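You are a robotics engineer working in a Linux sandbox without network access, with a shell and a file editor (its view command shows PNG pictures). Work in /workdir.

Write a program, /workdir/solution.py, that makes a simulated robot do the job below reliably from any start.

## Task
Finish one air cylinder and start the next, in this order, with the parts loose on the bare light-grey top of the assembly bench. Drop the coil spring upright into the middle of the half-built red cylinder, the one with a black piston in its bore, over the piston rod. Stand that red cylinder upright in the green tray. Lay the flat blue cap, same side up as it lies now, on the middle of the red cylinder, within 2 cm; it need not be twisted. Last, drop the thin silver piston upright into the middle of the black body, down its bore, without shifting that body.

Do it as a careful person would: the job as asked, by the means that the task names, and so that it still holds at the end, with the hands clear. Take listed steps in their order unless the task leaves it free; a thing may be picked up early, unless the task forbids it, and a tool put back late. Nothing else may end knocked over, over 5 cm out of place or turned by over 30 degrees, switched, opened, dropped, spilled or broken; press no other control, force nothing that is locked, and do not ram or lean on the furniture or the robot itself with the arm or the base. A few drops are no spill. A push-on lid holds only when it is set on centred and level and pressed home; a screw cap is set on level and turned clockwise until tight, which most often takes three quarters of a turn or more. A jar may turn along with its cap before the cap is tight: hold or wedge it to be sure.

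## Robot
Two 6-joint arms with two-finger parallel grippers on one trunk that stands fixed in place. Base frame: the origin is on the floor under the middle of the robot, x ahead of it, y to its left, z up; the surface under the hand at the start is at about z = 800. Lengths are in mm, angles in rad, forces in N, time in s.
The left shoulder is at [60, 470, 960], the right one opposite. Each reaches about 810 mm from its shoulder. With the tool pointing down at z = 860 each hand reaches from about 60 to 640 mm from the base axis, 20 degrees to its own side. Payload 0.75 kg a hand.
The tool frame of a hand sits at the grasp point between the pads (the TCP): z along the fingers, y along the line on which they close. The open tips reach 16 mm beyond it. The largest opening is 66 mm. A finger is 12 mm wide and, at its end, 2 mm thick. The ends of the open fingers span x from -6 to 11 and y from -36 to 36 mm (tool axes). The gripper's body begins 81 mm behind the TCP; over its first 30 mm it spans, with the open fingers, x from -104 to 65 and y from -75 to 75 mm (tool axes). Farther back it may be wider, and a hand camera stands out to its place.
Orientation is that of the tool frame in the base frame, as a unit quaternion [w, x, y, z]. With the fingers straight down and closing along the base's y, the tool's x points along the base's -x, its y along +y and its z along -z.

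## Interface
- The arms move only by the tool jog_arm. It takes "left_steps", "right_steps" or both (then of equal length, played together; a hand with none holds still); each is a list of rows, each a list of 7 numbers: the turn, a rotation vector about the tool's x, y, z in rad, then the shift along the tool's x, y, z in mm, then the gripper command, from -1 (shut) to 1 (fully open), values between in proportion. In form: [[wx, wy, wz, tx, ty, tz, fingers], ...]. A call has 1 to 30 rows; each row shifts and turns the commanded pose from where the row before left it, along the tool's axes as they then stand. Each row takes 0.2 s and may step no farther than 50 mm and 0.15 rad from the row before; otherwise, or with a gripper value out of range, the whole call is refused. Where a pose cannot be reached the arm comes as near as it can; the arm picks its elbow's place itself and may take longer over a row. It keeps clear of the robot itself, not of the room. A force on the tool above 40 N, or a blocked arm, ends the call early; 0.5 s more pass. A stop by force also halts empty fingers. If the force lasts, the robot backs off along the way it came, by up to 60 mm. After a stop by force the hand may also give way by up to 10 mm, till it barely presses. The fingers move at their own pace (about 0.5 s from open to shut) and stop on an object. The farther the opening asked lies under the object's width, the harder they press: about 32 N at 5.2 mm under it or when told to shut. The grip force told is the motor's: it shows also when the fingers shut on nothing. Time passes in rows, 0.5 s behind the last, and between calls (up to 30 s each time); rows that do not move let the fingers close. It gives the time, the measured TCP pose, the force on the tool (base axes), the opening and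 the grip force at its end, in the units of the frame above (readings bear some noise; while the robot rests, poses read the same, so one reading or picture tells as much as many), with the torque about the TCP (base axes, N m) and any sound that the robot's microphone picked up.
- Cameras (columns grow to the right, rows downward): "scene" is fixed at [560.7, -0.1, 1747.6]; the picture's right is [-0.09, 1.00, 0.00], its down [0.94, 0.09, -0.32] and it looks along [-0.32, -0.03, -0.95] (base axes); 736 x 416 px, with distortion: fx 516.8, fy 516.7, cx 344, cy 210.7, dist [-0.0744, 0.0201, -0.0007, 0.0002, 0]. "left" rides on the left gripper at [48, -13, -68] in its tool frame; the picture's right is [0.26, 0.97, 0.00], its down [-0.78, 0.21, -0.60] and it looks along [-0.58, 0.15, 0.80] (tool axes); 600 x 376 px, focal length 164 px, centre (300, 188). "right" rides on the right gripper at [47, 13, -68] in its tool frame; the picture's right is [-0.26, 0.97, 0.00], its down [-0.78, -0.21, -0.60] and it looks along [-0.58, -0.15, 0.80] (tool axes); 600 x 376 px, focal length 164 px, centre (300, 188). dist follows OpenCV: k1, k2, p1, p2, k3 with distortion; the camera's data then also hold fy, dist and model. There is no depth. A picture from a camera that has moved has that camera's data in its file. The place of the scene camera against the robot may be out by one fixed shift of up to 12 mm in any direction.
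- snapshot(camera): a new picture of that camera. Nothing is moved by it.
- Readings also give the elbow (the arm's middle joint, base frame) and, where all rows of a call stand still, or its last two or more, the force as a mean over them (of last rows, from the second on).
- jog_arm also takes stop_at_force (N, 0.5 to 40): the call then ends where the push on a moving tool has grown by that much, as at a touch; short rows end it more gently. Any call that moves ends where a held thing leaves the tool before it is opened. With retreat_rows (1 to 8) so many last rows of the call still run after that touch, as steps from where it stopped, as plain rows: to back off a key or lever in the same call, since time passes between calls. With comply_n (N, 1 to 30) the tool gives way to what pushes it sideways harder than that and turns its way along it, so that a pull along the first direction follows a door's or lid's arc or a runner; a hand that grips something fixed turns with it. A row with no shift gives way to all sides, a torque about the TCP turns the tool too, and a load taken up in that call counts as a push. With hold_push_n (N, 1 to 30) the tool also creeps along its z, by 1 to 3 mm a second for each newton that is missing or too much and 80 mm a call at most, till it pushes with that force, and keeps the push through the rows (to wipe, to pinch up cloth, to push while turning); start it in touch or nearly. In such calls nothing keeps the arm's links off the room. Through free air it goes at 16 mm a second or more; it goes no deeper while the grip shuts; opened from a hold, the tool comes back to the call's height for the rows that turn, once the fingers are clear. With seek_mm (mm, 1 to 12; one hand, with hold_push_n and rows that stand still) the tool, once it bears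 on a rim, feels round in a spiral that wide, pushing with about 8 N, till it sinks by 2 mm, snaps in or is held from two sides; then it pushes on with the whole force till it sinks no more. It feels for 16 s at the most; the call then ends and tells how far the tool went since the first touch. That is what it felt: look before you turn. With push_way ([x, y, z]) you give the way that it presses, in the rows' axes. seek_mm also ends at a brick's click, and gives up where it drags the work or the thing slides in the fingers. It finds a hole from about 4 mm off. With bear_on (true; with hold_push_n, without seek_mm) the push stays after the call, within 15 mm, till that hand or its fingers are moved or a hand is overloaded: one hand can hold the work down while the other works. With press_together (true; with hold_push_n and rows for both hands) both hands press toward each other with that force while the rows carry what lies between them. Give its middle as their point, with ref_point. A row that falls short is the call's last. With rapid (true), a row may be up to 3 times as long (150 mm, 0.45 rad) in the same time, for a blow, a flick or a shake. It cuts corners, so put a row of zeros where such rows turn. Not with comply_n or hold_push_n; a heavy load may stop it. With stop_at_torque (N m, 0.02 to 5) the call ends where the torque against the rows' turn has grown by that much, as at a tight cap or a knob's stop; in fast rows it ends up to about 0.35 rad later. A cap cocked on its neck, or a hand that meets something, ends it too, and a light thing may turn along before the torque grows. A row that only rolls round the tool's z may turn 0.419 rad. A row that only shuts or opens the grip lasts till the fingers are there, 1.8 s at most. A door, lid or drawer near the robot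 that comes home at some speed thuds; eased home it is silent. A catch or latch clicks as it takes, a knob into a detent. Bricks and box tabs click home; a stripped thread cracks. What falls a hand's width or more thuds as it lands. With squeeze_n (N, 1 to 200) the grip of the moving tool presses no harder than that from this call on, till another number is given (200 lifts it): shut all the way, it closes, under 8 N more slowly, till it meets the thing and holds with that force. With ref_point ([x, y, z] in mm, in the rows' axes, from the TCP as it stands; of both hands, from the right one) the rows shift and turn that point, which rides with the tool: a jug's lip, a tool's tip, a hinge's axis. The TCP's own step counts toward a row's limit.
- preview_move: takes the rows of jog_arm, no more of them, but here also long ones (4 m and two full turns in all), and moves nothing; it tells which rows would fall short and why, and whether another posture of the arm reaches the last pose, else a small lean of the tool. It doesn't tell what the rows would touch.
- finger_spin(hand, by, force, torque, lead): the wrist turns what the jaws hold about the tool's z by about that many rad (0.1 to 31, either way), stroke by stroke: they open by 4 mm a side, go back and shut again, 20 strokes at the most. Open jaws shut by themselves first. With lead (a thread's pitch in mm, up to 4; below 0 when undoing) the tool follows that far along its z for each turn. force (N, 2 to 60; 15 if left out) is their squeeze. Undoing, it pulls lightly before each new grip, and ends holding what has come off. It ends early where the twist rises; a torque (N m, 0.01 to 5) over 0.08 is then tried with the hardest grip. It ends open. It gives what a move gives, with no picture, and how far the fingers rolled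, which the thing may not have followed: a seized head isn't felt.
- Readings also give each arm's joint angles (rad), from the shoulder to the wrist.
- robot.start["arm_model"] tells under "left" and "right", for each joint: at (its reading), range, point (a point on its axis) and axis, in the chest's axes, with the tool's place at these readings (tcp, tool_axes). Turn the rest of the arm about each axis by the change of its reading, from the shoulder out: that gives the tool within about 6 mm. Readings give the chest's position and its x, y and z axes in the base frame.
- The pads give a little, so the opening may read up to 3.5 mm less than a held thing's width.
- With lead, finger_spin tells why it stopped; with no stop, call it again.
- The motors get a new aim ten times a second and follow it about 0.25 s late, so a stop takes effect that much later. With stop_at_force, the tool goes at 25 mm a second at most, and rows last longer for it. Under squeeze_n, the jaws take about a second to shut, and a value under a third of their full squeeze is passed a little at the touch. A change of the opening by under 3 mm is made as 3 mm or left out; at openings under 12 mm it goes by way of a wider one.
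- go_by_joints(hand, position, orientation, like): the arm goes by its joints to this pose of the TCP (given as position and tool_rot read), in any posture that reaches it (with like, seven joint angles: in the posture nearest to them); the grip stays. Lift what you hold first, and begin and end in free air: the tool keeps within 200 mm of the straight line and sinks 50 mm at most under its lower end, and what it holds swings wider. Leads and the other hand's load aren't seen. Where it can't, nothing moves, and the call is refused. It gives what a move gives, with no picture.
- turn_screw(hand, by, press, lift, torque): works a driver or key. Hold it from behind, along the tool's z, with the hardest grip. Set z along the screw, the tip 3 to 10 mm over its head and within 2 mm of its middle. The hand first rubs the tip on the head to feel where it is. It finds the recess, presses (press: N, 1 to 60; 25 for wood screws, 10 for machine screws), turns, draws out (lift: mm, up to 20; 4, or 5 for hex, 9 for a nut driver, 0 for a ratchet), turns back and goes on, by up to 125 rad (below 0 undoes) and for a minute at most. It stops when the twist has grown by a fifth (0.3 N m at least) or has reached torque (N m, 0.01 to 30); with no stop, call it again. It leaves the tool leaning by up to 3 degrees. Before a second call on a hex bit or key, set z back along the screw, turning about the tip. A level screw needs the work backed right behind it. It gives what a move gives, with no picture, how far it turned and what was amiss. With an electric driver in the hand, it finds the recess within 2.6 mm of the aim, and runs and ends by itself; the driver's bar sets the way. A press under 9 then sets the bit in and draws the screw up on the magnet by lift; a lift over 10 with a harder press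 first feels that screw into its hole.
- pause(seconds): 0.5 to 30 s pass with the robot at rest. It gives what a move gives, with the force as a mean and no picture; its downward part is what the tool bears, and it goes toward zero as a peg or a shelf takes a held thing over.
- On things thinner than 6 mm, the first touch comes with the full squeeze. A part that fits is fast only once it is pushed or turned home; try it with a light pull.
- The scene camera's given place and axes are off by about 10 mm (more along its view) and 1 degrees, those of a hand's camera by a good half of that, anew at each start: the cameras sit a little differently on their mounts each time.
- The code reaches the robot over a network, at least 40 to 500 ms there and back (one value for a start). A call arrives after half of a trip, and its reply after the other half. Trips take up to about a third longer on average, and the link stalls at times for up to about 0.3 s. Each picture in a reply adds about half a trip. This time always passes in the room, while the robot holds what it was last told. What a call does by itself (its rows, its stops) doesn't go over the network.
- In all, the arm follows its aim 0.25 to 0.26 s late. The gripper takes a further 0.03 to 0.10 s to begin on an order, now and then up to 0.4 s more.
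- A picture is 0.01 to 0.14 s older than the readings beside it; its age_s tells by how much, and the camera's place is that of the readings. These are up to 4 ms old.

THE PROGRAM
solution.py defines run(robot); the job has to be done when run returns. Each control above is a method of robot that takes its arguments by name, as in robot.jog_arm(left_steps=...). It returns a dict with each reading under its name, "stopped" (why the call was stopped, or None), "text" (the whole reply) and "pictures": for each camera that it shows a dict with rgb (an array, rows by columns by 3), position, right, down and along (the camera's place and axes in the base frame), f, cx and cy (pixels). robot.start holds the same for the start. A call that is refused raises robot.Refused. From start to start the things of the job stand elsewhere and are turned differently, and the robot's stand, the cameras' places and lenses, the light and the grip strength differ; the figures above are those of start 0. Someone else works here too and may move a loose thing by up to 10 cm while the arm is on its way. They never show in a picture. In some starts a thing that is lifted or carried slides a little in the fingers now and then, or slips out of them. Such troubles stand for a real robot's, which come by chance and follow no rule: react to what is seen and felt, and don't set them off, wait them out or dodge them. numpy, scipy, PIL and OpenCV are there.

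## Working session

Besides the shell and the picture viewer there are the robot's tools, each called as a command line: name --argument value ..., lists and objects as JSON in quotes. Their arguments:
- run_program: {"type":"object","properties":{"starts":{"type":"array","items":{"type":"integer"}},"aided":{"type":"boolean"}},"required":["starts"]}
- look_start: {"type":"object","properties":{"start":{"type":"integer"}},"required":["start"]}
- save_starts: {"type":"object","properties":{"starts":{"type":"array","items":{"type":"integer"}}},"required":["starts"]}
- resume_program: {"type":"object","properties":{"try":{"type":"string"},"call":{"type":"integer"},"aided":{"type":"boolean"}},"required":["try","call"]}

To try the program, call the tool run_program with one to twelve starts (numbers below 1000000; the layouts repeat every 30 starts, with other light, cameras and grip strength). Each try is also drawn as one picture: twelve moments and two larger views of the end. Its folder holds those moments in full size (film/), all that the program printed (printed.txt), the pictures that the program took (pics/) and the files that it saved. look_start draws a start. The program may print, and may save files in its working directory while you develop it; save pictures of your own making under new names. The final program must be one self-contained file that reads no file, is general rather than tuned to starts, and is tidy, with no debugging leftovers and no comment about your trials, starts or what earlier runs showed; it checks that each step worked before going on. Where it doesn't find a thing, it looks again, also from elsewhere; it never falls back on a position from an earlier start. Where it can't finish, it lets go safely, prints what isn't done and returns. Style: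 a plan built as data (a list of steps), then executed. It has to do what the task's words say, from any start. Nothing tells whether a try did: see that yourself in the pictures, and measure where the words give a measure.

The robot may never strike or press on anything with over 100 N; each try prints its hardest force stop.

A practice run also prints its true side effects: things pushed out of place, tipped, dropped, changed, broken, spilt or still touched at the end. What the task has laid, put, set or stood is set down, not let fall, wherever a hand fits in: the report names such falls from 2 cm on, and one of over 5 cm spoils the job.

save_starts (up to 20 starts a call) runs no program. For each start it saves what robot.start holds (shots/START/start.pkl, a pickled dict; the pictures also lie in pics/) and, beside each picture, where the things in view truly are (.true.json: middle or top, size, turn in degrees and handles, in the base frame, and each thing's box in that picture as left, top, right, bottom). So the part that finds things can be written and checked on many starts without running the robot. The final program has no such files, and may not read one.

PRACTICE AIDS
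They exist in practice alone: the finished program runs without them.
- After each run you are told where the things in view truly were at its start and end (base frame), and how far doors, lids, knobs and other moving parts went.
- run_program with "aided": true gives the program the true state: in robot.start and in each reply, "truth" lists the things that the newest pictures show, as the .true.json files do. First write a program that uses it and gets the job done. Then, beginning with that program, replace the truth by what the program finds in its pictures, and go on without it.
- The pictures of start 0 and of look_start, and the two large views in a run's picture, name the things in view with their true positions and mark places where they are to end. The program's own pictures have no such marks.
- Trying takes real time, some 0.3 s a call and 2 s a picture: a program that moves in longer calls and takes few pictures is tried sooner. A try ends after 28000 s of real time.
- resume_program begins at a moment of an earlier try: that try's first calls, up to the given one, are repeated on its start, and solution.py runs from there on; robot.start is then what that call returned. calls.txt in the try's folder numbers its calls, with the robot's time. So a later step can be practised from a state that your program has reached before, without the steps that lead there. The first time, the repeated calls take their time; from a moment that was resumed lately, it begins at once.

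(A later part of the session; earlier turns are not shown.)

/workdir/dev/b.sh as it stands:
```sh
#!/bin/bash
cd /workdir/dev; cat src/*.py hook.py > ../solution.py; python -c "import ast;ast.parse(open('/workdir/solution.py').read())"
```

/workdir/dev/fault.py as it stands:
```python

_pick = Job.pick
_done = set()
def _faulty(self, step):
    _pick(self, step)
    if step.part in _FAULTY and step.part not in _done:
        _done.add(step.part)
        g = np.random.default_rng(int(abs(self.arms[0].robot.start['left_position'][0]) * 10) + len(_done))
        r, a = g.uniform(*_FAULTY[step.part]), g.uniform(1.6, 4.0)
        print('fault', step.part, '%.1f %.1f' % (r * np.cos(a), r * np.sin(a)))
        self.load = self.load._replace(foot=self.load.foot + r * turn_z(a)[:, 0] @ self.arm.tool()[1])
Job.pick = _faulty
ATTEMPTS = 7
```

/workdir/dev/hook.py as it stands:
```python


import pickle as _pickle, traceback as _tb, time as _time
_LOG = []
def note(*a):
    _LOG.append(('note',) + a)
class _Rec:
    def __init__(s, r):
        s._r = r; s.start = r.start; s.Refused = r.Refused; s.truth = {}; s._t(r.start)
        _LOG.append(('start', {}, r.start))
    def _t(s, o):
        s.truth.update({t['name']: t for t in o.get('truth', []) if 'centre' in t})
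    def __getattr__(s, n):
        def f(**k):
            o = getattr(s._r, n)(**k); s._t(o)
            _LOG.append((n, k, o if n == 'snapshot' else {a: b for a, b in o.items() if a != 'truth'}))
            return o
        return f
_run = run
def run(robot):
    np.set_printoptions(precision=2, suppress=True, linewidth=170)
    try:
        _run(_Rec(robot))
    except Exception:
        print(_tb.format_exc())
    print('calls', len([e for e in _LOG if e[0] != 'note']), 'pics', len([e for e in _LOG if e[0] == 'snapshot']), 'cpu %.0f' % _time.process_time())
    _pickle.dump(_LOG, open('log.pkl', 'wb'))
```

View /workdir/dev/a.png

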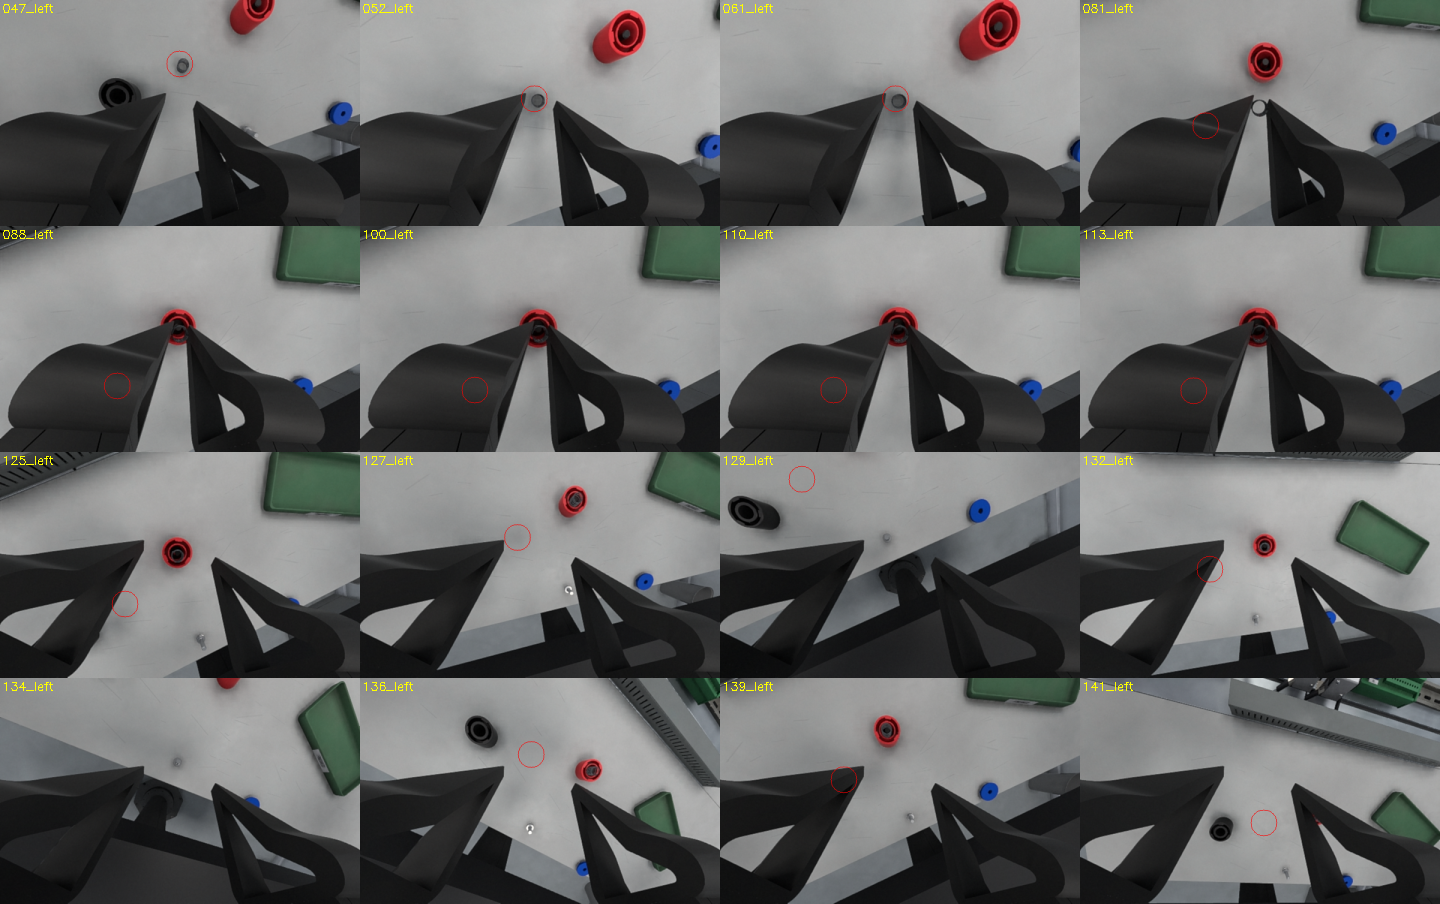

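```bash
cd /workdir/dev; sed -i 's/g.uniform(1.6, 4.0)/g.uniform(0, 6.28)/' fault.py; ./b.sh; (echo "_FAULTY = dict(spring=(2.5, 7)); PLAN = [PLAN[0]]"; cat fault.py) >> ../solution.py
```

```text
(no output)
```

run_program --starts '[40,41,43,45,47,97]' --aided true

```text
start 40: the program ran to its end; ended at 166 s after 106 calls; force stops 0; side effects: none; picture: runs/026_start40/film.png
truly, at the start (base frame, mm): coil spring middle [399.0, 26.0, 807.0], turned -42.0 degrees; half-built cylinder middle [475.0, -53.0, 812.0], turned -90.0 degrees; finished tray top [548.0, -263.0, 803.0], turned -88.0 degrees; dispensed cylinder cap middle [412.0, -176.0, 804.0], turned 46.0 degrees; thin piston middle [383.0, 191.0, 810.0], turned -164.0 degrees; narrow-bore cylinder body middle [421.0, 100.0, 811.0], turned 11.0 degrees; wide piston middle [475.0, -53.0, 813.0], turned -105.0 degrees; finished tray middle [548.0, -263.0, 807.0], turned -88.0 degrees; gauge lever middle [657.0, -322.0, 940.0], turned to -0.0 degrees (shut 0.0, open 55.0)
truly, at the end (base frame, mm): coil spring middle [476.0, -52.0, 815.0], turned -63.0 degrees; half-built cylinder middle [475.0, -53.0, 812.0], turned -90.0 degrees; finished tray top [548.0, -263.0, 803.0], turned -88.0 degrees; dispensed cylinder cap middle [412.0, -176.0, 804.0], turned 46.0 degrees; thin piston middle [383.0, 191.0, 810.0], turned -164.0 degrees; narrow-bore cylinder body middle [421.0, 100.0, 811.0], turned 11.0 degrees; finished tray middle [548.0, -263.0, 807.0], turned -88.0 degrees; gauge lever middle [657.0, -322.0, 940.0], turned to -0.0 degrees (shut 0.0, open 55.0)
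truly, parts that move: gauge lever turns from 0 (shut) to 55 (open) degrees: -0 at the start, -0 to -0 on the way, -0 at the end; right plug front thumb screw turns from 0 (shut) to 270 (open) degrees: 0 at the start, 0 to 0 on the way, 0 at the end; gauge zero key slides from 0 (shut) to 3 (open) mm: -0 at the start, -0 to -0 on the way, -0 at the end; gauge foot slides from 0 (shut) to 58 (open) mm: -0 at the start, -0 to -0 on the way, -0 at the end; leak tester guard turns from 0 (shut) to 100 (open) degrees: 0 at the start, 0 to 0 on the way, 0 at the end; right plug rear thumb screw turns from 0 (shut) to 270 (open) degrees: 0 at the start, 0 to 0 on the way, 0 at the end; spring shuttle slides from 0 (shut) to 76 (open) mm: 0 at the start, 0 to 0 on the way, 0 at the end
While trying to drop the coil spring into the red cylinder: the spring part was not at its place.
fault spring 1.3 2.4
calls 107 pics 21 cpu 23

start 41: the program ran to its end; ended at 246 s after 162 calls; force stops 0; side effects: none; picture: runs/026_start41/film.png
truly, at the start (base frame, mm): coil spring middle [546.0, 204.0, 807.0], turned -25.0 degrees; half-built cylinder middle [475.0, 83.0, 812.0], turned -90.0 degrees; finished tray top [496.0, -171.0, 803.0], turned -61.0 degrees; dispensed cylinder cap middle [353.0, 118.0, 804.0], turned 14.0 degrees; thin piston middle [331.0, 221.0, 810.0], turned -129.0 degrees; narrow-bore cylinder body middle [459.0, 165.0, 811.0], turned -117.0 degrees; finished tray middle [496.0, -171.0, 807.0], turned -61.0 degrees; wide piston middle [475.0, 83.0, 813.0], turned -105.0 degrees; right signal plug middle [707.0, -38.0, 851.0], turned -90.0 degrees; gauge lever middle [657.0, -322.0, 940.0], turned to -0.0 degrees (shut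 0.0, open 55.0); left plug front thumb screw middle [684.0, 317.0, 860.0], turned to 0.0 degrees (shut 0.0, open 270.0); right signal cable middle [741.0, -11.0, 862.0]; left signal plug middle [707.0, 317.0, 851.0], turned -90.0 degrees
truly, at the end (base frame, mm): coil spring middle [475.0, 83.0, 815.0], turned -39.0 degrees; half-built cylinder middle [476.0, 83.0, 812.0], turned -90.0 degrees; finished tray top [496.0, -171.0, 803.0], turned -61.0 degrees; dispensed cylinder cap middle [353.0, 118.0, 804.0], turned 14.0 degrees; thin piston middle [331.0, 221.0, 810.0], turned -129.0 degrees; narrow-bore cylinder body middle [459.0, 165.0, 811.0], turned -117.0 degrees; gauge lever middle [657.0, -322.0, 940.0], turned to -0.0 degrees (shut 0.0, open 55.0); finished tray middle [496.0, -171.0, 807.0], turned -61.0 degrees
truly, parts that move: gauge lever turns from 0 (shut) to 55 (open) degrees: -0 at the start, -0 to -0 on the way, -0 at the end; left plug front thumb screw turns from 0 (shut) to 270 (open) degrees: 0 at the start, 0 to 0 on the way, 0 at the end; left plug rear thumb screw turns from 0 (shut) to 270 (open) degrees: 0 at the start, 0 to 0 on the way, 0 at the end; right plug front thumb screw turns from 0 (shut) to 270 (open) degrees: 0 at the start, 0 to 0 on the way, 0 at the end; right plug rear thumb screw turns from 0 (shut) to 270 (open) degrees: 0 at the start, 0 to 0 on the way, 0 at the end
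fault spring 5.5 -1.4
calls 163 pics 27 cpu 18

start 43: the program ran to its end; ended at 188 s after 148 calls; force stops 0; side effects: none; picture: runs/026_start43/film.png
truly, at the start (base frame, mm): coil spring middle [599.0, 35.0, 807.0], turned -101.0 degrees; half-built cylinder middle [525.0, 24.0, 812.0], turned -90.0 degrees; finished tray top [590.0, -155.0, 803.0], turned -90.0 degrees; dispensed cylinder cap middle [484.0, -150.0, 804.0], turned -100.0 degrees; thin piston middle [342.0, 136.0, 810.0], turned 156.0 degrees; narrow-bore cylinder body middle [442.0, 216.0, 811.0], turned -40.0 degrees; wide piston middle [525.0, 24.0, 813.0], turned -105.0 degrees; finished tray middle [590.0, -155.0, 807.0], turned -90.0 degrees
truly, at the end (base frame, mm): coil spring middle [523.0, 26.0, 815.0], turned -106.0 degrees; half-built cylinder middle [525.0, 24.0, 812.0], turned -90.0 degrees; finished tray top [590.0, -155.0, 803.0], turned -90.0 degrees; dispensed cylinder cap middle [484.0, -150.0, 804.0], turned -100.0 degrees; thin piston middle [342.0, 136.0, 810.0], turned 156.0 degrees; narrow-bore cylinder body middle [442.0, 216.0, 811.0], turned -40.0 degrees
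truly, parts that move: right plug front thumb screw turns from 0 (shut) to 270 (open) degrees: 0 at the start, 0 to 0 on the way, 0 at the end; gauge lever turns from 0 (shut) to 55 (open) degrees: -0 at the start, -0 to -0 on the way, -0 at the end; gauge zero key slides from 0 (shut) to 3 (open) mm: -0 at the start, -0 to -0 on the way, -0 at the end; gauge foot slides from 0 (shut) to 58 (open) mm: -0 at the start, -0 to -0 on the way, -0 at the end; leak tester guard turns from 0 (shut) to 100 (open) degrees: 0 at the start, 0 to 0 on the way, 0 at the end; test key slides from 0 (shut) to 3 (open) mm: -0 at the start, -0 to -0 on the way, -0 at the end
fault spring 5.4 -4.1
calls 149 pics 24 cpu 18

start 45: the program ran to its end; ended at 186 s after 149 calls; force stops 0; side effects: none; picture: runs/026_start45/film.png
truly, at the start (base frame, mm): coil spring middle [530.0, -303.0, 807.0], turned -127.0 degrees; half-built cylinder middle [475.0, -262.0, 812.0], turned -90.0 degrees; finished tray top [579.0, -483.0, 803.0], turned 68.0 degrees; dispensed cylinder cap middle [305.0, -319.0, 804.0], turned -2.0 degrees; thin piston middle [463.0, -171.0, 810.0], turned -52.0 degrees; narrow-bore cylinder body middle [548.0, 27.0, 811.0], turned 157.0 degrees; wide piston middle [475.0, -262.0, 813.0], turned -105.0 degrees; finished tray middle [579.0, -483.0, 807.0], turned 68.0 degrees; gauge lever middle [657.0, -372.0, 940.0], turned to -0.0 degrees (shut 0.0, open 55.0); gauge foot middle [708.0, -407.0, 848.0], slid to -0.0 (shut 0.0, open 58.0); leak tester guard middle [716.0, -530.0, 867.0], turned to 0.0 degrees (shut 0.0, open 100.0); test key middle [706.0, -590.0, 845.0], slid to -0.0 (shut 0.0, open 3.0); right signal plug middle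 [707.0, -88.0, 851.0], turned -90.0 degrees
truly, at the end (base frame, mm): coil spring middle [474.0, -262.0, 815.0], turned -118.0 degrees; half-built cylinder middle [476.0, -262.0, 812.0], turned -90.0 degrees; finished tray top [579.0, -483.0, 803.0], turned 68.0 degrees; dispensed cylinder cap middle [305.0, -319.0, 804.0], turned -2.0 degrees; thin piston middle [463.0, -171.0, 810.0], turned -52.0 degrees; narrow-bore cylinder body middle [548.0, 27.0, 811.0], turned 157.0 degrees; wide piston middle [475.0, -262.0, 813.0], turned -104.0 degrees; gauge lever middle [657.0, -372.0, 940.0], turned to -0.0 degrees (shut 0.0, open 55.0); finished tray middle [579.0, -483.0, 807.0], turned 68.0 degrees
truly, parts that move: gauge lever turns from 0 (shut) to 55 (open) degrees: -0 at the start, -0 to -0 on the way, -0 at the end; gauge foot slides from 0 (shut) to 58 (open) mm: -0 at the start, -0 to -0 on the way, -0 at the end; leak tester guard turns from 0 (shut) to 100 (open) degrees: 0 at the start, 0 to 0 on the way, 0 at the end; test key slides from 0 (shut) to 3 (open) mm: -0 at the start, -0 to -0 on the way, -0 at the end; left plug front thumb screw turns from 0 (shut) to 270 (open) degrees: 0 at the start, 0 to 0 on the way, 0 at the end; right plug front thumb screw turns from 0 (shut) to 270 (open) degrees: 0 at the start, 0 to 0 on the way, 0 at the end; right plug rear thumb screw turns from 0 (shut) to 270 (open) degrees: 0 at the start, 0 to 0 on the way, 0 at the end; cap feed key slides from 0 (shut) to 3 (open) mm: -0 at the start, -0 to -0 on the way, -0 at the end
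fault spring 3.0 0.4
calls 150 pics 26 cpu 14

start 47: the program ran to its end; ended at 205 s after 165 calls; force stops 0; side effects: none; picture: runs/026_start47/film.png
truly, at the start (base frame, mm): half-built cylinder middle [344.0, -23.0, 812.0], turned -90.0 degrees; finished tray top [345.0, -271.0, 803.0], turned -76.0 degrees; dispensed cylinder cap middle [400.0, -50.0, 804.0], turned -98.0 degrees; thin piston middle [361.0, 80.0, 810.0], turned -51.0 degrees; narrow-bore cylinder body middle [445.0, 248.0, 811.0], turned -110.0 degrees; wide piston middle [344.0, -23.0, 813.0], turned -105.0 degrees; finished tray middle [345.0, -271.0, 807.0], turned -76.0 degrees
truly, at the end (base frame, mm): coil spring middle [344.0, -24.0, 815.0], turned -65.0 degrees; half-built cylinder middle [344.0, -23.0, 812.0], turned -90.0 degrees; finished tray top [345.0, -271.0, 803.0], turned -76.0 degrees; dispensed cylinder cap middle [400.0, -50.0, 804.0], turned -98.0 degrees; thin piston middle [361.0, 80.0, 810.0], turned -51.0 degrees; narrow-bore cylinder body middle [445.0, 248.0, 811.0], turned -110.0 degrees; finished tray middle [345.0, -271.0, 807.0], turned -76.0 degrees; gauge lever middle [657.0, -322.0, 940.0], turned to -0.0 degrees (shut 0.0, open 55.0)
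truly, parts that move: gauge lever turns from 0 (shut) to 55 (open) degrees: -0 at the start, -0 to -0 on the way, -0 at the end; right plug front thumb screw turns from 0 (shut) to 270 (open) degrees: 0 at the start, 0 to 0 on the way, 0 at the end; right plug rear thumb screw turns from 0 (shut) to 270 (open) degrees: 0 at the start, 0 to 0 on the way, 0 at the end; gauge foot slides from 0 (shut) to 58 (open) mm: -0 at the start, -0 to -0 on the way, -0 at the end; leak tester guard turns from 0 (shut) to 100 (open) degrees: 0 at the start, 0 to 0 on the way, 0 at the end; test key slides from 0 (shut) to 3 (open) mm: -0 at the start, -0 to -0 on the way, -0 at the end; spring shuttle slides from 0 (shut) to 76 (open) mm: 0 at the start, 0 to 0 on the way, 0 at the end
fault spring 5.1 -2.4
calls 166 pics 25 cpu 18

start 97: the program ran to its end; ended at 126 s after 88 calls; force stops 0; side effects: none; picture: runs/026_start97/film.png
truly, at the start (base frame, mm): coil spring middle [453.0, 77.0, 807.0], turned 23.0 degrees; half-built cylinder middle [494.0, -23.0, 812.0], turned -90.0 degrees; finished tray top [489.0, -290.0, 803.0], turned -115.0 degrees; dispensed cylinder cap middle [310.0, -176.0, 804.0], turned 130.0 degrees; thin piston middle [333.0, 1.0, 810.0], turned -91.0 degrees; narrow-bore cylinder body middle [436.0, 161.0, 811.0], turned 62.0 degrees; finished tray middle [489.0, -290.0, 807.0], turned -115.0 degrees; wide piston middle [494.0, -23.0, 813.0], turned -105.0 degrees; gauge lever middle [707.0, -323.0, 940.0], turned to -0.0 degrees (shut 0.0, open 55.0)
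truly, at the end (base frame, mm): coil spring middle [494.0, -23.0, 815.0], turned 5.0 degrees; half-built cylinder middle [495.0, -23.0, 812.0], turned -90.0 degrees; finished tray top [489.0, -290.0, 803.0], turned -115.0 degrees; dispensed cylinder cap middle [310.0, -176.0, 804.0], turned 130.0 degrees; thin piston middle [333.0, 1.0, 810.0], turned -91.0 degrees; narrow-bore cylinder body middle [436.0, 161.0, 811.0], turned 62.0 degrees; finished tray middle [489.0, -290.0, 807.0], turned -115.0 degrees
truly, parts that move: gauge lever turns from 0 (shut) to 55 (open) degrees: -0 at the start, -0 to -0 on the way, -0 at the end; right plug front thumb screw turns from 0 (shut) to 270 (open) degrees: 0 at the start, 0 to 0 on the way, 0 at the end; right plug rear thumb screw turns from 0 (shut) to 270 (open) degrees: 0 at the start, 0 to 0 on the way, 0 at the end
fault spring -3.4 -2.4
calls 89 pics 17 cpu 12
```

```bash
cd /workdir/dev; cp -r src old/src_026; ./b.sh; grep -c _FAULTY ../solution.py
```

```text
0
```

run_program --starts '[102,103,104,105,106,107,108,109,110,111,112,113]' --aided true

```text
start 102: the program ran to its end; ended at 391 s after 245 calls; force stops 0; side effects: none; picture: runs/027_start102/film.png
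truly, at the start (base frame, mm): half-built cylinder middle [337.0, -23.0, 812.0], turned -90.0 degrees; finished tray top [470.0, -304.0, 803.0], turned 106.0 degrees; dispensed cylinder cap middle [336.0, -209.0, 804.0], turned 139.0 degrees; thin piston middle [354.0, 154.0, 810.0], turned -41.0 degrees; narrow-bore cylinder body middle [310.0, 84.0, 811.0], turned -131.0 degrees; wide piston middle [337.0, -23.0, 813.0], turned -105.0 degrees; finished tray middle [470.0, -304.0, 807.0], turned 106.0 degrees; gauge lever middle [657.0, -323.0, 940.0], turned to -0.0 degrees (shut 0.0, open 55.0)
truly, at the end (base frame, mm): half-built cylinder middle [467.0, -303.0, 816.0], turned -126.0 degrees; finished tray top [470.0, -304.0, 803.0], turned 106.0 degrees; dispensed cylinder cap middle [465.0, -304.0, 833.0], turned 118.0 degrees; thin piston middle [309.0, 84.0, 813.0], turned -49.0 degrees; narrow-bore cylinder body middle [310.0, 84.0, 811.0], turned -131.0 degrees; finished tray middle [470.0, -304.0, 807.0], turned 106.0 degrees; gauge lever middle [657.0, -323.0, 940.0], turned to -0.0 degrees (shut 0.0, open 55.0)
truly, parts that move: gauge lever turns from 0 (shut) to 55 (open) degrees: -0 at the start, -0 to -0 on the way, -0 at the end; left plug front thumb screw turns from 0 (shut) to 270 (open) degrees: 0 at the start, 0 to 0 on the way, 0 at the end; left plug rear thumb screw turns from 0 (shut) to 270 (open) degrees: 0 at the start, 0 to 0 on the way, 0 at the end; right plug front thumb screw turns from 0 (shut) to 270 (open) degrees: 0 at the start, 0 to 0 on the way, 0 at the end; gauge foot slides from 0 (shut) to 58 (open) mm: -0 at the start, -0 to -0 on the way, -0 at the end; right plug rear thumb screw turns from 0 (shut) to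 270 (open) degrees: 0 at the start, 0 to 0 on the way, 0 at the end
calls 246 pics 34 cpu 23

start 103: the program ran to its end; ended at 315 s after 277 calls; force stops 0; side effects: none; picture: runs/027_start103/film.png
truly, at the start (base frame, mm): coil spring middle [599.0, 35.0, 807.0], turned -101.0 degrees; half-built cylinder middle [525.0, 24.0, 812.0], turned -90.0 degrees; finished tray top [590.0, -155.0, 803.0], turned -90.0 degrees; dispensed cylinder cap middle [484.0, -150.0, 804.0], turned -100.0 degrees; thin piston middle [342.0, 136.0, 810.0], turned 156.0 degrees; narrow-bore cylinder body middle [442.0, 216.0, 811.0], turned -40.0 degrees; wide piston middle [525.0, 24.0, 813.0], turned -105.0 degrees; finished tray middle [590.0, -155.0, 807.0], turned -90.0 degrees
truly, at the end (base frame, mm): half-built cylinder middle [598.0, -151.0, 816.0], turned -112.0 degrees; finished tray top [590.0, -155.0, 803.0], turned -90.0 degrees; dispensed cylinder cap middle [598.0, -151.0, 830.0], turned -101.0 degrees; thin piston middle [443.0, 216.0, 813.0], turned 163.0 degrees; narrow-bore cylinder body middle [442.0, 217.0, 811.0], turned -40.0 degrees
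truly, parts that move: right plug front thumb screw turns from 0 (shut) to 270 (open) degrees: 0 at the start, 0 to 0 on the way, 0 at the end; left plug front thumb screw turns from 0 (shut) to 270 (open) degrees: 0 at the start, 0 to 0 on the way, 0 at the end; gauge lever turns from 0 (shut) to 55 (open) degrees: -0 at the start, -0 to -0 on the way, -0 at the end; gauge zero key slides from 0 (shut) to 3 (open) mm: -0 at the start, -0 to -0 on the way, -0 at the end; gauge foot slides from 0 (shut) to 58 (open) mm: -0 at the start, -0 to -0 on the way, -0 at the end; leak tester guard turns from 0 (shut) to 100 (open) degrees: 0 at the start, 0 to 0 on the way, 0 at the end; test key slides from 0 (shut) to 3 (open) mm: -0 at the start, -0 to -0 on the way, -0 at the end; spring shuttle slides from 0 (shut) to 76 (open) mm: 0 at the start, 0 to 0 on the way, 0 at the end
calls 278 pics 35 cpu 19

start 104: the program ran to its end; ended at 309 s after 274 calls; force stops 0; side effects: none; picture: runs/027_start104/film.png
truly, at the start (base frame, mm): coil spring middle [442.0, 207.0, 807.0], turned -70.0 degrees; half-built cylinder middle [475.0, 81.0, 812.0], turned -90.0 degrees; finished tray top [435.0, -102.0, 803.0], turned -97.0 degrees; dispensed cylinder cap middle [301.0, -92.0, 804.0], turned 39.0 degrees; thin piston middle [348.0, 148.0, 810.0], turned -57.0 degrees; narrow-bore cylinder body middle [425.0, 152.0, 811.0], turned -54.0 degrees; finished tray middle [435.0, -102.0, 807.0], turned -97.0 degrees; wide piston middle [475.0, 81.0, 813.0], turned -105.0 degrees; right signal plug middle [707.0, -88.0, 851.0], turned -90.0 degrees; right signal cable middle [741.0, -61.0, 862.0]; gauge lever middle [657.0, -372.0, 940.0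], turned to -0.0 degrees (shut 0.0, open 55.0)
truly, at the end (base frame, mm): half-built cylinder middle [440.0, -54.0, 816.0], turned -107.0 degrees; finished tray top [435.0, -102.0, 803.0], turned -97.0 degrees; dispensed cylinder cap middle [440.0, -54.0, 830.0], turned 30.0 degrees; thin piston middle [425.0, 152.0, 813.0], turned -59.0 degrees; narrow-bore cylinder body middle [425.0, 152.0, 811.0], turned -54.0 degrees; gauge lever middle [657.0, -372.0, 940.0], turned to -0.0 degrees (shut 0.0, open 55.0)
truly, parts that move: gauge lever turns from 0 (shut) to 55 (open) degrees: -0 at the start, -0 to -0 on the way, -0 at the end; left plug front thumb screw turns from 0 (shut) to 270 (open) degrees: 0 at the start, 0 to 0 on the way, 0 at the end; left plug rear thumb screw turns from 0 (shut) to 270 (open) degrees: 0 at the start, 0 to 0 on the way, 0 at the end; right plug front thumb screw turns from 0 (shut) to 270 (open) degrees: 0 at the start, 0 to 0 on the way, 0 at the end; gauge zero key slides from 0 (shut) to 3 (open) mm: -0 at the start, -0 to -0 on the way, -0 at the end; gauge foot slides from 0 (shut) to 58 (open) mm: -0 at the start, -0 to -0 on the way, -0 at the end; leak tester guard turns from 0 (shut) to 100 (open) degrees: 0 at the start, 0 to 0 on the way, 0 at the end; right plug rear thumb screw turns from 0 (shut) to 270 (open) degrees: 0 at the start, 0 to 0 on the way, 0 at the end
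calls 275 pics 34 cpu 22

start 105: the program ran to its end; ended at 412 s after 271 calls; force stops 0; side effects: none; picture: runs/027_start105/film.png
truly, at the start (base frame, mm): coil spring middle [530.0, -303.0, 807.0], turned -127.0 degrees; half-built cylinder middle [475.0, -262.0, 812.0], turned -90.0 degrees; finished tray top [578.0, -483.0, 803.0], turned 68.0 degrees; dispensed cylinder cap middle [305.0, -319.0, 804.0], turned -2.0 degrees; thin piston middle [463.0, -171.0, 810.0], turned -52.0 degrees; narrow-bore cylinder body middle [548.0, 27.0, 811.0], turned 157.0 degrees; gauge lever middle [657.0, -373.0, 940.0], turned to -0.0 degrees (shut 0.0, open 55.0); wide piston middle [475.0, -262.0, 813.0], turned -105.0 degrees; finished tray middle [578.0, -483.0, 807.0], turned 68.0 degrees; gauge foot middle [708.0, -407.0, 848.0], slid to -0.0 (shut 0.0, open 58.0); leak tester guard middle [716.0, -530.0, 867.0], turned to 0.0 degrees (shut 0.0, open 100.0); right signal plug middle [707.0, -88.0, 851.0], turned -90.0 degrees; test key middle [706.0, -590.0, 845.0], slid to -0.0 (shut 0.0, open 3.0); right signal cable middle [741.0, -61.0, 862.0]
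truly, at the end (base frame, mm): coil spring middle [572.0, -505.0, 819.0], turned -140.0 degrees; half-built cylinder middle [573.0, -505.0, 816.0], turned -115.0 degrees; finished tray top [579.0, -483.0, 803.0], turned 68.0 degrees; dispensed cylinder cap middle [573.0, -505.0, 830.0], turned -32.0 degrees; thin piston middle [548.0, 27.0, 813.0], turned 6.0 degrees; narrow-bore cylinder body middle [547.0, 27.0, 811.0], turned 157.0 degrees; gauge lever middle [657.0, -373.0, 940.0], turned to -0.0 degrees (shut 0.0, open 55.0); finished tray middle [579.0, -483.0, 807.0], turned 68.0 degrees
truly, parts that move: gauge lever turns from 0 (shut) to 55 (open) degrees: -0 at the start, -0 to -0 on the way, -0 at the end; gauge foot slides from 0 (shut) to 58 (open) mm: -0 at the start, -0 to -0 on the way, -0 at the end; leak tester guard turns from 0 (shut) to 100 (open) degrees: 0 at the start, 0 to 0 on the way, 0 at the end; test key slides from 0 (shut) to 3 (open) mm: -0 at the start, -0 to -0 on the way, -0 at the end; right plug front thumb screw turns from 0 (shut) to 270 (open) degrees: 0 at the start, 0 to 0 on the way, 0 at the end; right plug rear thumb screw turns from 0 (shut) to 270 (open) degrees: 0 at the start, 0 to 0 on the way, 0 at the end; spring shuttle slides from 0 (shut) to 76 (open) mm: 0 at the start, 0 to 0 on the way, 0 at the end
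While trying to drop the coil spring into the red cylinder: the spring part was not at its place.
calls 272 pics 39 cpu 23

start 106: the program ran to its end; ended at 315 s after 266 calls; force stops 0; side effects: none; picture: runs/027_start106/film.png
truly, at the start (base frame, mm): coil spring middle [482.0, 122.0, 807.0], turned -77.0 degrees; half-built cylinder middle [525.0, 60.0, 812.0], turned -90.0 degrees; finished tray top [516.0, -176.0, 803.0], turned 180.0 degrees; dispensed cylinder cap middle [422.0, -62.0, 804.0], turned -27.0 degrees; thin piston middle [399.0, 37.0, 810.0], turned 18.0 degrees; narrow-bore cylinder body middle [511.0, 254.0, 811.0], turned 160.0 degrees; finished tray middle [516.0, -176.0, 807.0], turned 180.0 degrees; wide piston middle [525.0, 60.0, 813.0], turned -105.0 degrees; right plug front thumb screw middle [734.0, -88.0, 860.0], turned to 0.0 degrees (shut 0.0, open 270.0)
truly, at the end (base frame, mm): half-built cylinder middle [515.0, -178.0, 816.0], turned -113.0 degrees; finished tray top [516.0, -176.0, 803.0], turned 180.0 degrees; dispensed cylinder cap middle [515.0, -178.0, 830.0], turned -38.0 degrees; thin piston middle [511.0, 255.0, 813.0], turned 40.0 degrees; narrow-bore cylinder body middle [510.0, 254.0, 811.0], turned 160.0 degrees; finished tray middle [516.0, -176.0, 807.0], turned 180.0 degrees
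truly, parts that move: right plug front thumb screw turns from 0 (shut) to 270 (open) degrees: 0 at the start, 0 to 0 on the way, 0 at the end; left plug front thumb screw turns from 0 (shut) to 270 (open) degrees: 0 at the start, 0 to 0 on the way, 0 at the end; left plug rear thumb screw turns from 0 (shut) to 270 (open) degrees: 0 at the start, 0 to 0 on the way, 0 at the end; right plug rear thumb screw turns from 0 (shut) to 270 (open) degrees: 0 at the start, 0 to 0 on the way, 0 at the end; gauge lever turns from 0 (shut) to 55 (open) degrees: -0 at the start, -0 to -0 on the way, -0 at the end; gauge zero key slides from 0 (shut) to 3 (open) mm: -0 at the start, -0 to -0 on the way, -0 at the end; gauge foot slides from 0 (shut) to 58 (open) mm: -0 at the start, -0 to -0 on the way, -0 at the end; leak tester guard turns from 0 (shut) to 100 (open) degrees: 0 at the start, 0 to 0 on the way, 0 at the end
calls 267 pics 34 cpu 21

start 107: the program ran to its end; ended at 344 s after 254 calls; force stops 0; side effects: none; picture: runs/027_start107/film.png
truly, at the start (base frame, mm): coil spring middle [528.0, 57.0, 807.0], turned -39.0 degrees; half-built cylinder middle [344.0, -23.0, 812.0], turned -90.0 degrees; finished tray top [345.0, -271.0, 803.0], turned -76.0 degrees; dispensed cylinder cap middle [400.0, -50.0, 804.0], turned -98.0 degrees; thin piston middle [361.0, 80.0, 810.0], turned -51.0 degrees; narrow-bore cylinder body middle [445.0, 248.0, 811.0], turned -110.0 degrees; wide piston middle [344.0, -23.0, 813.0], turned -105.0 degrees; finished tray middle [345.0, -271.0, 807.0], turned -76.0 degrees; gauge lever middle [657.0, -322.0, 940.0], turned to -0.0 degrees (shut 0.0, open 55.0); right signal plug middle [707.0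, -38.0, 851.0], turned -90.0 degrees
truly, at the end (base frame, mm): half-built cylinder middle [350.0, -269.0, 816.0], turned -113.0 degrees; finished tray top [345.0, -271.0, 803.0], turned -75.0 degrees; dispensed cylinder cap middle [350.0, -269.0, 830.0], turned -101.0 degrees; thin piston middle [444.0, 249.0, 813.0], turned -6.0 degrees; narrow-bore cylinder body middle [445.0, 248.0, 811.0], turned -110.0 degrees; finished tray middle [345.0, -271.0, 807.0], turned -75.0 degrees
truly, parts that move: gauge lever turns from 0 (shut) to 55 (open) degrees: -0 at the start, -0 to -0 on the way, -0 at the end; left plug front thumb screw turns from 0 (shut) to 270 (open) degrees: 0 at the start, 0 to 0 on the way, 0 at the end; left plug rear thumb screw turns from 0 (shut) to 270 (open) degrees: 0 at the start, 0 to 0 on the way, 0 at the end; right plug front thumb screw turns from 0 (shut) to 270 (open) degrees: 0 at the start, 0 to 0 on the way, 0 at the end; right plug rear thumb screw turns from 0 (shut) to 270 (open) degrees: 0 at the start, 0 to 0 on the way, 0 at the end; gauge foot slides from 0 (shut) to 58 (open) mm: -0 at the start, -0 to -0 on the way, -0 at the end
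calls 255 pics 34 cpu 23

start 108: the program ran to its end; ended at 372 s after 275 calls; force stops 0; side effects: none; picture: runs/027_start108/film.png
truly, at the start (base frame, mm): coil spring middle [590.0, 257.0, 807.0], turned -42.0 degrees; half-built cylinder middle [525.0, 86.0, 812.0], turned -90.0 degrees; finished tray top [497.0, -189.0, 803.0], turned 135.0 degrees; dispensed cylinder cap middle [397.0, -41.0, 804.0], turned -103.0 degrees; thin piston middle [434.0, 97.0, 810.0], turned -33.0 degrees; narrow-bore cylinder body middle [508.0, 194.0, 811.0], turned 139.0 degrees; finished tray middle [497.0, -189.0, 807.0], turned 135.0 degrees; wide piston middle [525.0, 86.0, 813.0], turned -105.0 degrees; right signal plug middle [757.0, -38.0, 851.0], turned -90.0 degrees; gauge lever middle [707.0, -323.0, 940.0], turned to -0.0 degrees (shut 0.0, open 55.0)
truly, at the end (base frame, mm): half-built cylinder middle [503.0, -188.0, 816.0], turned -114.0 degrees; finished tray top [497.0, -189.0, 803.0], turned 135.0 degrees; dispensed cylinder cap middle [503.0, -188.0, 830.0], turned -123.0 degrees; thin piston middle [507.0, 194.0, 813.0], turned 17.0 degrees; narrow-bore cylinder body middle [507.0, 194.0, 811.0], turned 139.0 degrees; finished tray middle [497.0, -189.0, 807.0], turned 135.0 degrees
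truly, parts that move: gauge lever turns from 0 (shut) to 55 (open) degrees: -0 at the start, -0 to -0 on the way, -0 at the end; gauge zero key slides from 0 (shut) to 3 (open) mm: -0 at the start, -0 to -0 on the way, -0 at the end; gauge foot slides from 0 (shut) to 58 (open) mm: -0 at the start, -0 to -0 on the way, -0 at the end; leak tester guard turns from 0 (shut) to 100 (open) degrees: 0 at the start, 0 to 0 on the way, 0 at the end; right plug front thumb screw turns from 0 (shut) to 270 (open) degrees: 0 at the start, 0 to 0 on the way, 0 at the end; right plug rear thumb screw turns from 0 (shut) to 270 (open) degrees: 0 at the start, 0 to 0 on the way, 0 at the end
calls 276 pics 36 cpu 19

start 109: the program ran to its end; ended at 342 s after 252 calls; force stops 0; side effects: none; picture: runs/027_start109/film.png
truly, at the start (base frame, mm): coil spring middle [511.0, -42.0, 807.0], turned 68.0 degrees; half-built cylinder middle [475.0, -88.0, 812.0], turned -90.0 degrees; finished tray top [565.0, -413.0, 803.0], turned -91.0 degrees; dispensed cylinder cap middle [357.0, -79.0, 804.0], turned -166.0 degrees; thin piston middle [265.0, 12.0, 810.0], turned -25.0 degrees; narrow-bore cylinder body middle [363.0, 103.0, 811.0], turned -90.0 degrees; gauge lever middle [657.0, -322.0, 940.0], turned to -0.0 degrees (shut 0.0, open 55.0); finished tray middle [565.0, -413.0, 807.0], turned -91.0 degrees; wide piston middle [475.0, -88.0, 813.0], turned -105.0 degrees; gauge foot middle [708.0, -357.0, 848.0], slid to -0.0 (shut 0.0, open 58.0); leak tester guard middle [716.0, -480.0, 867.0], turned to 0.0 degrees (shut 0.0, open 100.0); right plug front thumb screw middle [684.0, -38.0, 860.0], turned to 0.0 degrees (shut 0.0, open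 270.0); right signal plug middle [707.0, -38.0, 851.0], turned -90.0 degrees; right signal cable middle [741.0, -11.0, 862.0]; left plug front thumb screw middle [684.0, 317.0, 860.0], turned to 0.0 degrees (shut 0.0, open 270.0)
truly, at the end (base frame, mm): half-built cylinder middle [563.0, -411.0, 816.0], turned -125.0 degrees; finished tray top [565.0, -413.0, 803.0], turned -91.0 degrees; dispensed cylinder cap middle [563.0, -411.0, 830.0], turned 147.0 degrees; thin piston middle [364.0, 102.0, 813.0], turned 22.0 degrees; narrow-bore cylinder body middle [364.0, 101.0, 811.0], turned -90.0 degrees; finished tray middle [565.0, -413.0, 807.0], turned -91.0 degrees; gauge lever middle [657.0, -322.0, 940.0], turned to -0.0 degrees (shut 0.0, open 55.0)
truly, parts that move: gauge lever turns from 0 (shut) to 55 (open) degrees: -0 at the start, -0 to -0 on the way, -0 at the end; gauge foot slides from 0 (shut) to 58 (open) mm: -0 at the start, -0 to -0 on the way, -0 at the end; leak tester guard turns from 0 (shut) to 100 (open) degrees: 0 at the start, 0 to 0 on the way, 0 at the end; right plug front thumb screw turns from 0 (shut) to 270 (open) degrees: 0 at the start, 0 to 0 on the way, 0 at the end; left plug front thumb screw turns from 0 (shut) to 270 (open) degrees: 0 at the start, 0 to 0 on the way, 0 at the end; right plug rear thumb screw turns from 0 (shut) to 270 (open) degrees: 0 at the start, 0 to 0 on the way, 0 at the end; spring shuttle slides from 0 (shut) to 76 (open) mm: 0 at the start, 0 to 0 on the way, 0 at the end; top tool drawer unit drawer slides from 0 (shut) to 315 (open) mm: 0 at the start, 0 to 0 on the way, 0 at the end
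calls 253 pics 35 cpu 22

start 110: the program ran to its end; ended at 311 s after 271 calls; force stops 0; side effects: none; picture: runs/027_start110/film.png
truly, at the start (base frame, mm): coil spring middle [434.0, 91.0, 807.0], turned -20.0 degrees; half-built cylinder middle [475.0, 8.0, 812.0], turned -90.0 degrees; finished tray top [471.0, -240.0, 803.0], turned 87.0 degrees; dispensed cylinder cap middle [457.0, -56.0, 804.0], turned -155.0 degrees; thin piston middle [424.0, 147.0, 810.0], turned 159.0 degrees; narrow-bore cylinder body middle [563.0, 157.0, 811.0], turned 90.0 degrees; wide piston middle [475.0, 8.0, 813.0], turned -105.0 degrees; finished tray middle [471.0, -240.0, 807.0], turned 87.0 degrees; right plug front thumb screw middle [684.0, 62.0, 860.0], turned to 0.0 degrees (shut 0.0, open 270.0); gauge lever middle [657.0, -223.0, 940.0], turned to -0.0 degrees (shut 0.0, open 55.0); right signal plug middle [707.0, 62.0, 851.0], turned -90.0 degrees
truly, at the end (base frame, mm): half-built cylinder middle [474.0, -240.0, 816.0], turned -116.0 degrees; finished tray top [471.0, -240.0, 803.0], turned 87.0 degrees; dispensed cylinder cap middle [474.0, -240.0, 830.0], turned -172.0 degrees; thin piston middle [562.0, 156.0, 813.0], turned 169.0 degrees; narrow-bore cylinder body middle [563.0, 156.0, 811.0], turned 90.0 degrees; finished tray middle [471.0, -240.0, 807.0], turned 87.0 degrees
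truly, parts that move: right plug front thumb screw turns from 0 (shut) to 270 (open) degrees: 0 at the start, 0 to 0 on the way, 0 at the end; gauge lever turns from 0 (shut) to 55 (open) degrees: -0 at the start, -0 to -0 on the way, -0 at the end; right plug rear thumb screw turns from 0 (shut) to 270 (open) degrees: 0 at the start, 0 to 0 on the way, 0 at the end; left plug front thumb screw turns from 0 (shut) to 270 (open) degrees: 0 at the start, 0 to 0 on the way, 0 at the end; left plug rear thumb screw turns from 0 (shut) to 270 (open) degrees: 0 at the start, 0 to 0 on the way, 0 at the end; leak tester guard turns from 0 (shut) to 100 (open) degrees: 0 at the start, 0 to 0 on the way, 0 at the end; gauge foot slides from 0 (shut) to 58 (open) mm: -0 at the start, -0 to -0 on the way, -0 at the end
calls 272 pics 34 cpu 24

start 111: the program ran to its end; ended at 319 s after 281 calls; force stops 0; side effects: none; picture: runs/027_start111/film.png
truly, at the start (base frame, mm): coil spring middle [493.0, 41.0, 807.0], turned -81.0 degrees; half-built cylinder middle [525.0, -87.0, 812.0], turned -90.0 degrees; finished tray top [526.0, -356.0, 803.0], turned -158.0 degrees; dispensed cylinder cap middle [462.0, -194.0, 804.0], turned -67.0 degrees; thin piston middle [440.0, -17.0, 810.0], turned 139.0 degrees; narrow-bore cylinder body middle [576.0, 22.0, 811.0], turned -163.0 degrees; wide piston middle [525.0, -87.0, 813.0], turned -105.0 degrees; finished tray middle [526.0, -356.0, 807.0], turned -158.0 degrees; gauge lever middle [707.0, -273.0, 940.0], turned to -0.0 degrees (shut 0.0, open 55.0); gauge zero key middle [760.0, -317.0, 961.0], slid to -0.0 (shut 0.0, open 3.0); gauge foot middle [758.0, -307.0, 848.0], slid to -0.0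 (shut 0.0, open 58.0)
truly, at the end (base frame, mm): half-built cylinder middle [528.0, -353.0, 816.0], turned -121.0 degrees; finished tray top [526.0, -356.0, 803.0], turned -158.0 degrees; dispensed cylinder cap middle [528.0, -353.0, 830.0], turned -85.0 degrees; thin piston middle [575.0, 22.0, 813.0], turned 152.0 degrees; narrow-bore cylinder body middle [575.0, 22.0, 811.0], turned -164.0 degrees; finished tray middle [526.0, -356.0, 807.0], turned -158.0 degrees
truly, parts that move: gauge lever turns from 0 (shut) to 55 (open) degrees: -0 at the start, -0 to -0 on the way, -0 at the end; gauge zero key slides from 0 (shut) to 3 (open) mm: -0 at the start, -0 to -0 on the way, -0 at the end; gauge foot slides from 0 (shut) to 58 (open) mm: -0 at the start, -0 to -0 on the way, -0 at the end; right plug front thumb screw turns from 0 (shut) to 270 (open) degrees: 0 at the start, 0 to 0 on the way, 0 at the end; leak tester guard turns from 0 (shut) to 100 (open) degrees: 0 at the start, 0 to 0 on the way, 0 at the end; test key slides from 0 (shut) to 3 (open) mm: -0 at the start, -0 to -0 on the way, -0 at the end; parts scale tare button slides from 0 (shut) to 2 (open) mm: -0 at the start, -0 to -0 on the way, -0 at the end; cap feed key slides from 0 (shut) to 3 (open) mm: -0 at the start, -0 to -0 on the way, -0 at the end
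calls 282 pics 36 cpu 26

start 112: the program ran to its end; ended at 352 s after 243 calls; force stops 0; side effects: none; picture: runs/027_start112/film.png
truly, at the start (base frame, mm): coil spring middle [499.0, 101.0, 807.0], turned 138.0 degrees; half-built cylinder middle [421.0, -23.0, 812.0], turned -90.0 degrees; finished tray top [438.0, -293.0, 803.0], turned 94.0 degrees; dispensed cylinder cap middle [272.0, -148.0, 804.0], turned -145.0 degrees; thin piston middle [268.0, 51.0, 810.0], turned 100.0 degrees; narrow-bore cylinder body middle [385.0, 291.0, 811.0], turned -15.0 degrees; wide piston middle [421.0, -23.0, 813.0], turned -105.0 degrees; finished tray middle [438.0, -293.0, 807.0], turned 94.0 degrees; gauge lever middle [657.0, -323.0, 940.0], turned to -0.0 degrees (shut 0.0, open 55.0); right signal plug middle [707.0, -38.0, 851.0], turned -90.0 degrees
truly, at the end (base frame, mm): half-built cylinder middle [438.0, -293.0, 816.0], turned -116.0 degrees; finished tray top [438.0, -293.0, 803.0], turned 94.0 degrees; dispensed cylinder cap middle [438.0, -293.0, 830.0], turned -132.0 degrees; thin piston middle [385.0, 291.0, 813.0], turned 134.0 degrees; narrow-bore cylinder body middle [385.0, 291.0, 811.0], turned -15.0 degrees; finished tray middle [438.0, -293.0, 807.0], turned 94.0 degrees; gauge lever middle [657.0, -323.0, 940.0], turned to -0.0 degrees (shut 0.0, open 55.0)
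truly, parts that move: gauge lever turns from 0 (shut) to 55 (open) degrees: -0 at the start, -0 to -0 on the way, -0 at the end; right plug front thumb screw turns from 0 (shut) to 270 (open) degrees: 0 at the start, 0 to 0 on the way, 0 at the end; right plug rear thumb screw turns from 0 (shut) to 270 (open) degrees: 0 at the start, 0 to 0 on the way, 0 at the end; gauge zero key slides from 0 (shut) to 3 (open) mm: -0 at the start, -0 to -0 on the way, -0 at the end; gauge foot slides from 0 (shut) to 58 (open) mm: -0 at the start, -0 to -0 on the way, -0 at the end; leak tester guard turns from 0 (shut) to 100 (open) degrees: 0 at the start, 0 to 0 on the way, 0 at the end; test key slides from 0 (shut) to 3 (open) mm: -0 at the start, -0 to -0 on the way, -0 at the end
calls 244 pics 34 cpu 21

start 113: the program ran to its end; ended at 290 s after 252 calls; force stops 0; side effects: none; picture: runs/027_start113/film.png
truly, at the start (base frame, mm): coil spring middle [475.0, -51.0, 807.0], turned 84.0 degrees; half-built cylinder middle [475.0, -98.0, 812.0], turned -90.0 degrees; finished tray top [511.0, -378.0, 803.0], turned 176.0 degrees; dispensed cylinder cap middle [315.0, -193.0, 804.0], turned 44.0 degrees; thin piston middle [248.0, 12.0, 810.0], turned -39.0 degrees; narrow-bore cylinder body middle [501.0, 126.0, 811.0], turned 72.0 degrees; gauge lever middle [657.0, -322.0, 940.0], turned to -0.0 degrees (shut 0.0, open 55.0); finished tray middle [511.0, -378.0, 807.0], turned 176.0 degrees; wide piston middle [475.0, -98.0, 813.0], turned -105.0 degrees; gauge zero key middle [710.0, -367.0, 961.0], slid to -0.0 (shut 0.0, open 3.0); gauge foot middle [708.0, -357.0, 848.0], slid to -0.0 (shut 0.0, open 58.0); leak tester guard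 middle [716.0, -480.0, 867.0], turned to 0.0 degrees (shut 0.0, open 100.0); test key middle [706.0, -540.0, 845.0], slid to -0.0 (shut 0.0, open 3.0); right signal plug middle [707.0, -38.0, 851.0], turned -90.0 degrees; right signal cable middle [741.0, -11.0, 862.0]
truly, at the end (base frame, mm): half-built cylinder middle [507.0, -379.0, 816.0], turned -119.0 degrees; finished tray top [511.0, -378.0, 803.0], turned 176.0 degrees; dispensed cylinder cap middle [507.0, -379.0, 830.0], turned 7.0 degrees; thin piston middle [500.0, 126.0, 813.0], turned -126.0 degrees; narrow-bore cylinder body middle [500.0, 126.0, 811.0], turned 72.0 degrees; finished tray middle [511.0, -378.0, 807.0], turned 176.0 degrees; gauge lever middle [657.0, -322.0, 940.0], turned to -0.0 degrees (shut 0.0, open 55.0)
truly, parts that move: gauge lever turns from 0 (shut) to 55 (open) degrees: -0 at the start, -0 to -0 on the way, -0 at the end; gauge zero key slides from 0 (shut) to 3 (open) mm: -0 at the start, -0 to -0 on the way, -0 at the end; gauge foot slides from 0 (shut) to 58 (open) mm: -0 at the start, -0 to -0 on the way, -0 at the end; leak tester guard turns from 0 (shut) to 100 (open) degrees: 0 at the start, 0 to 0 on the way, 0 at the end; test key slides from 0 (shut) to 3 (open) mm: -0 at the start, -0 to -0 on the way, -0 at the end; right plug front thumb screw turns from 0 (shut) to 270 (open) degrees: 0 at the start, 0 to 0 on the way, 0 at the end; right plug rear thumb screw turns from 0 (shut) to 270 (open) degrees: 0 at the start, 0 to 0 on the way, 0 at the end; spring shuttle slides from 0 (shut) to 76 (open) mm: 0 at the start, 0 to 0 on the way, 0 at the end
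calls 253 pics 34 cpu 22
```

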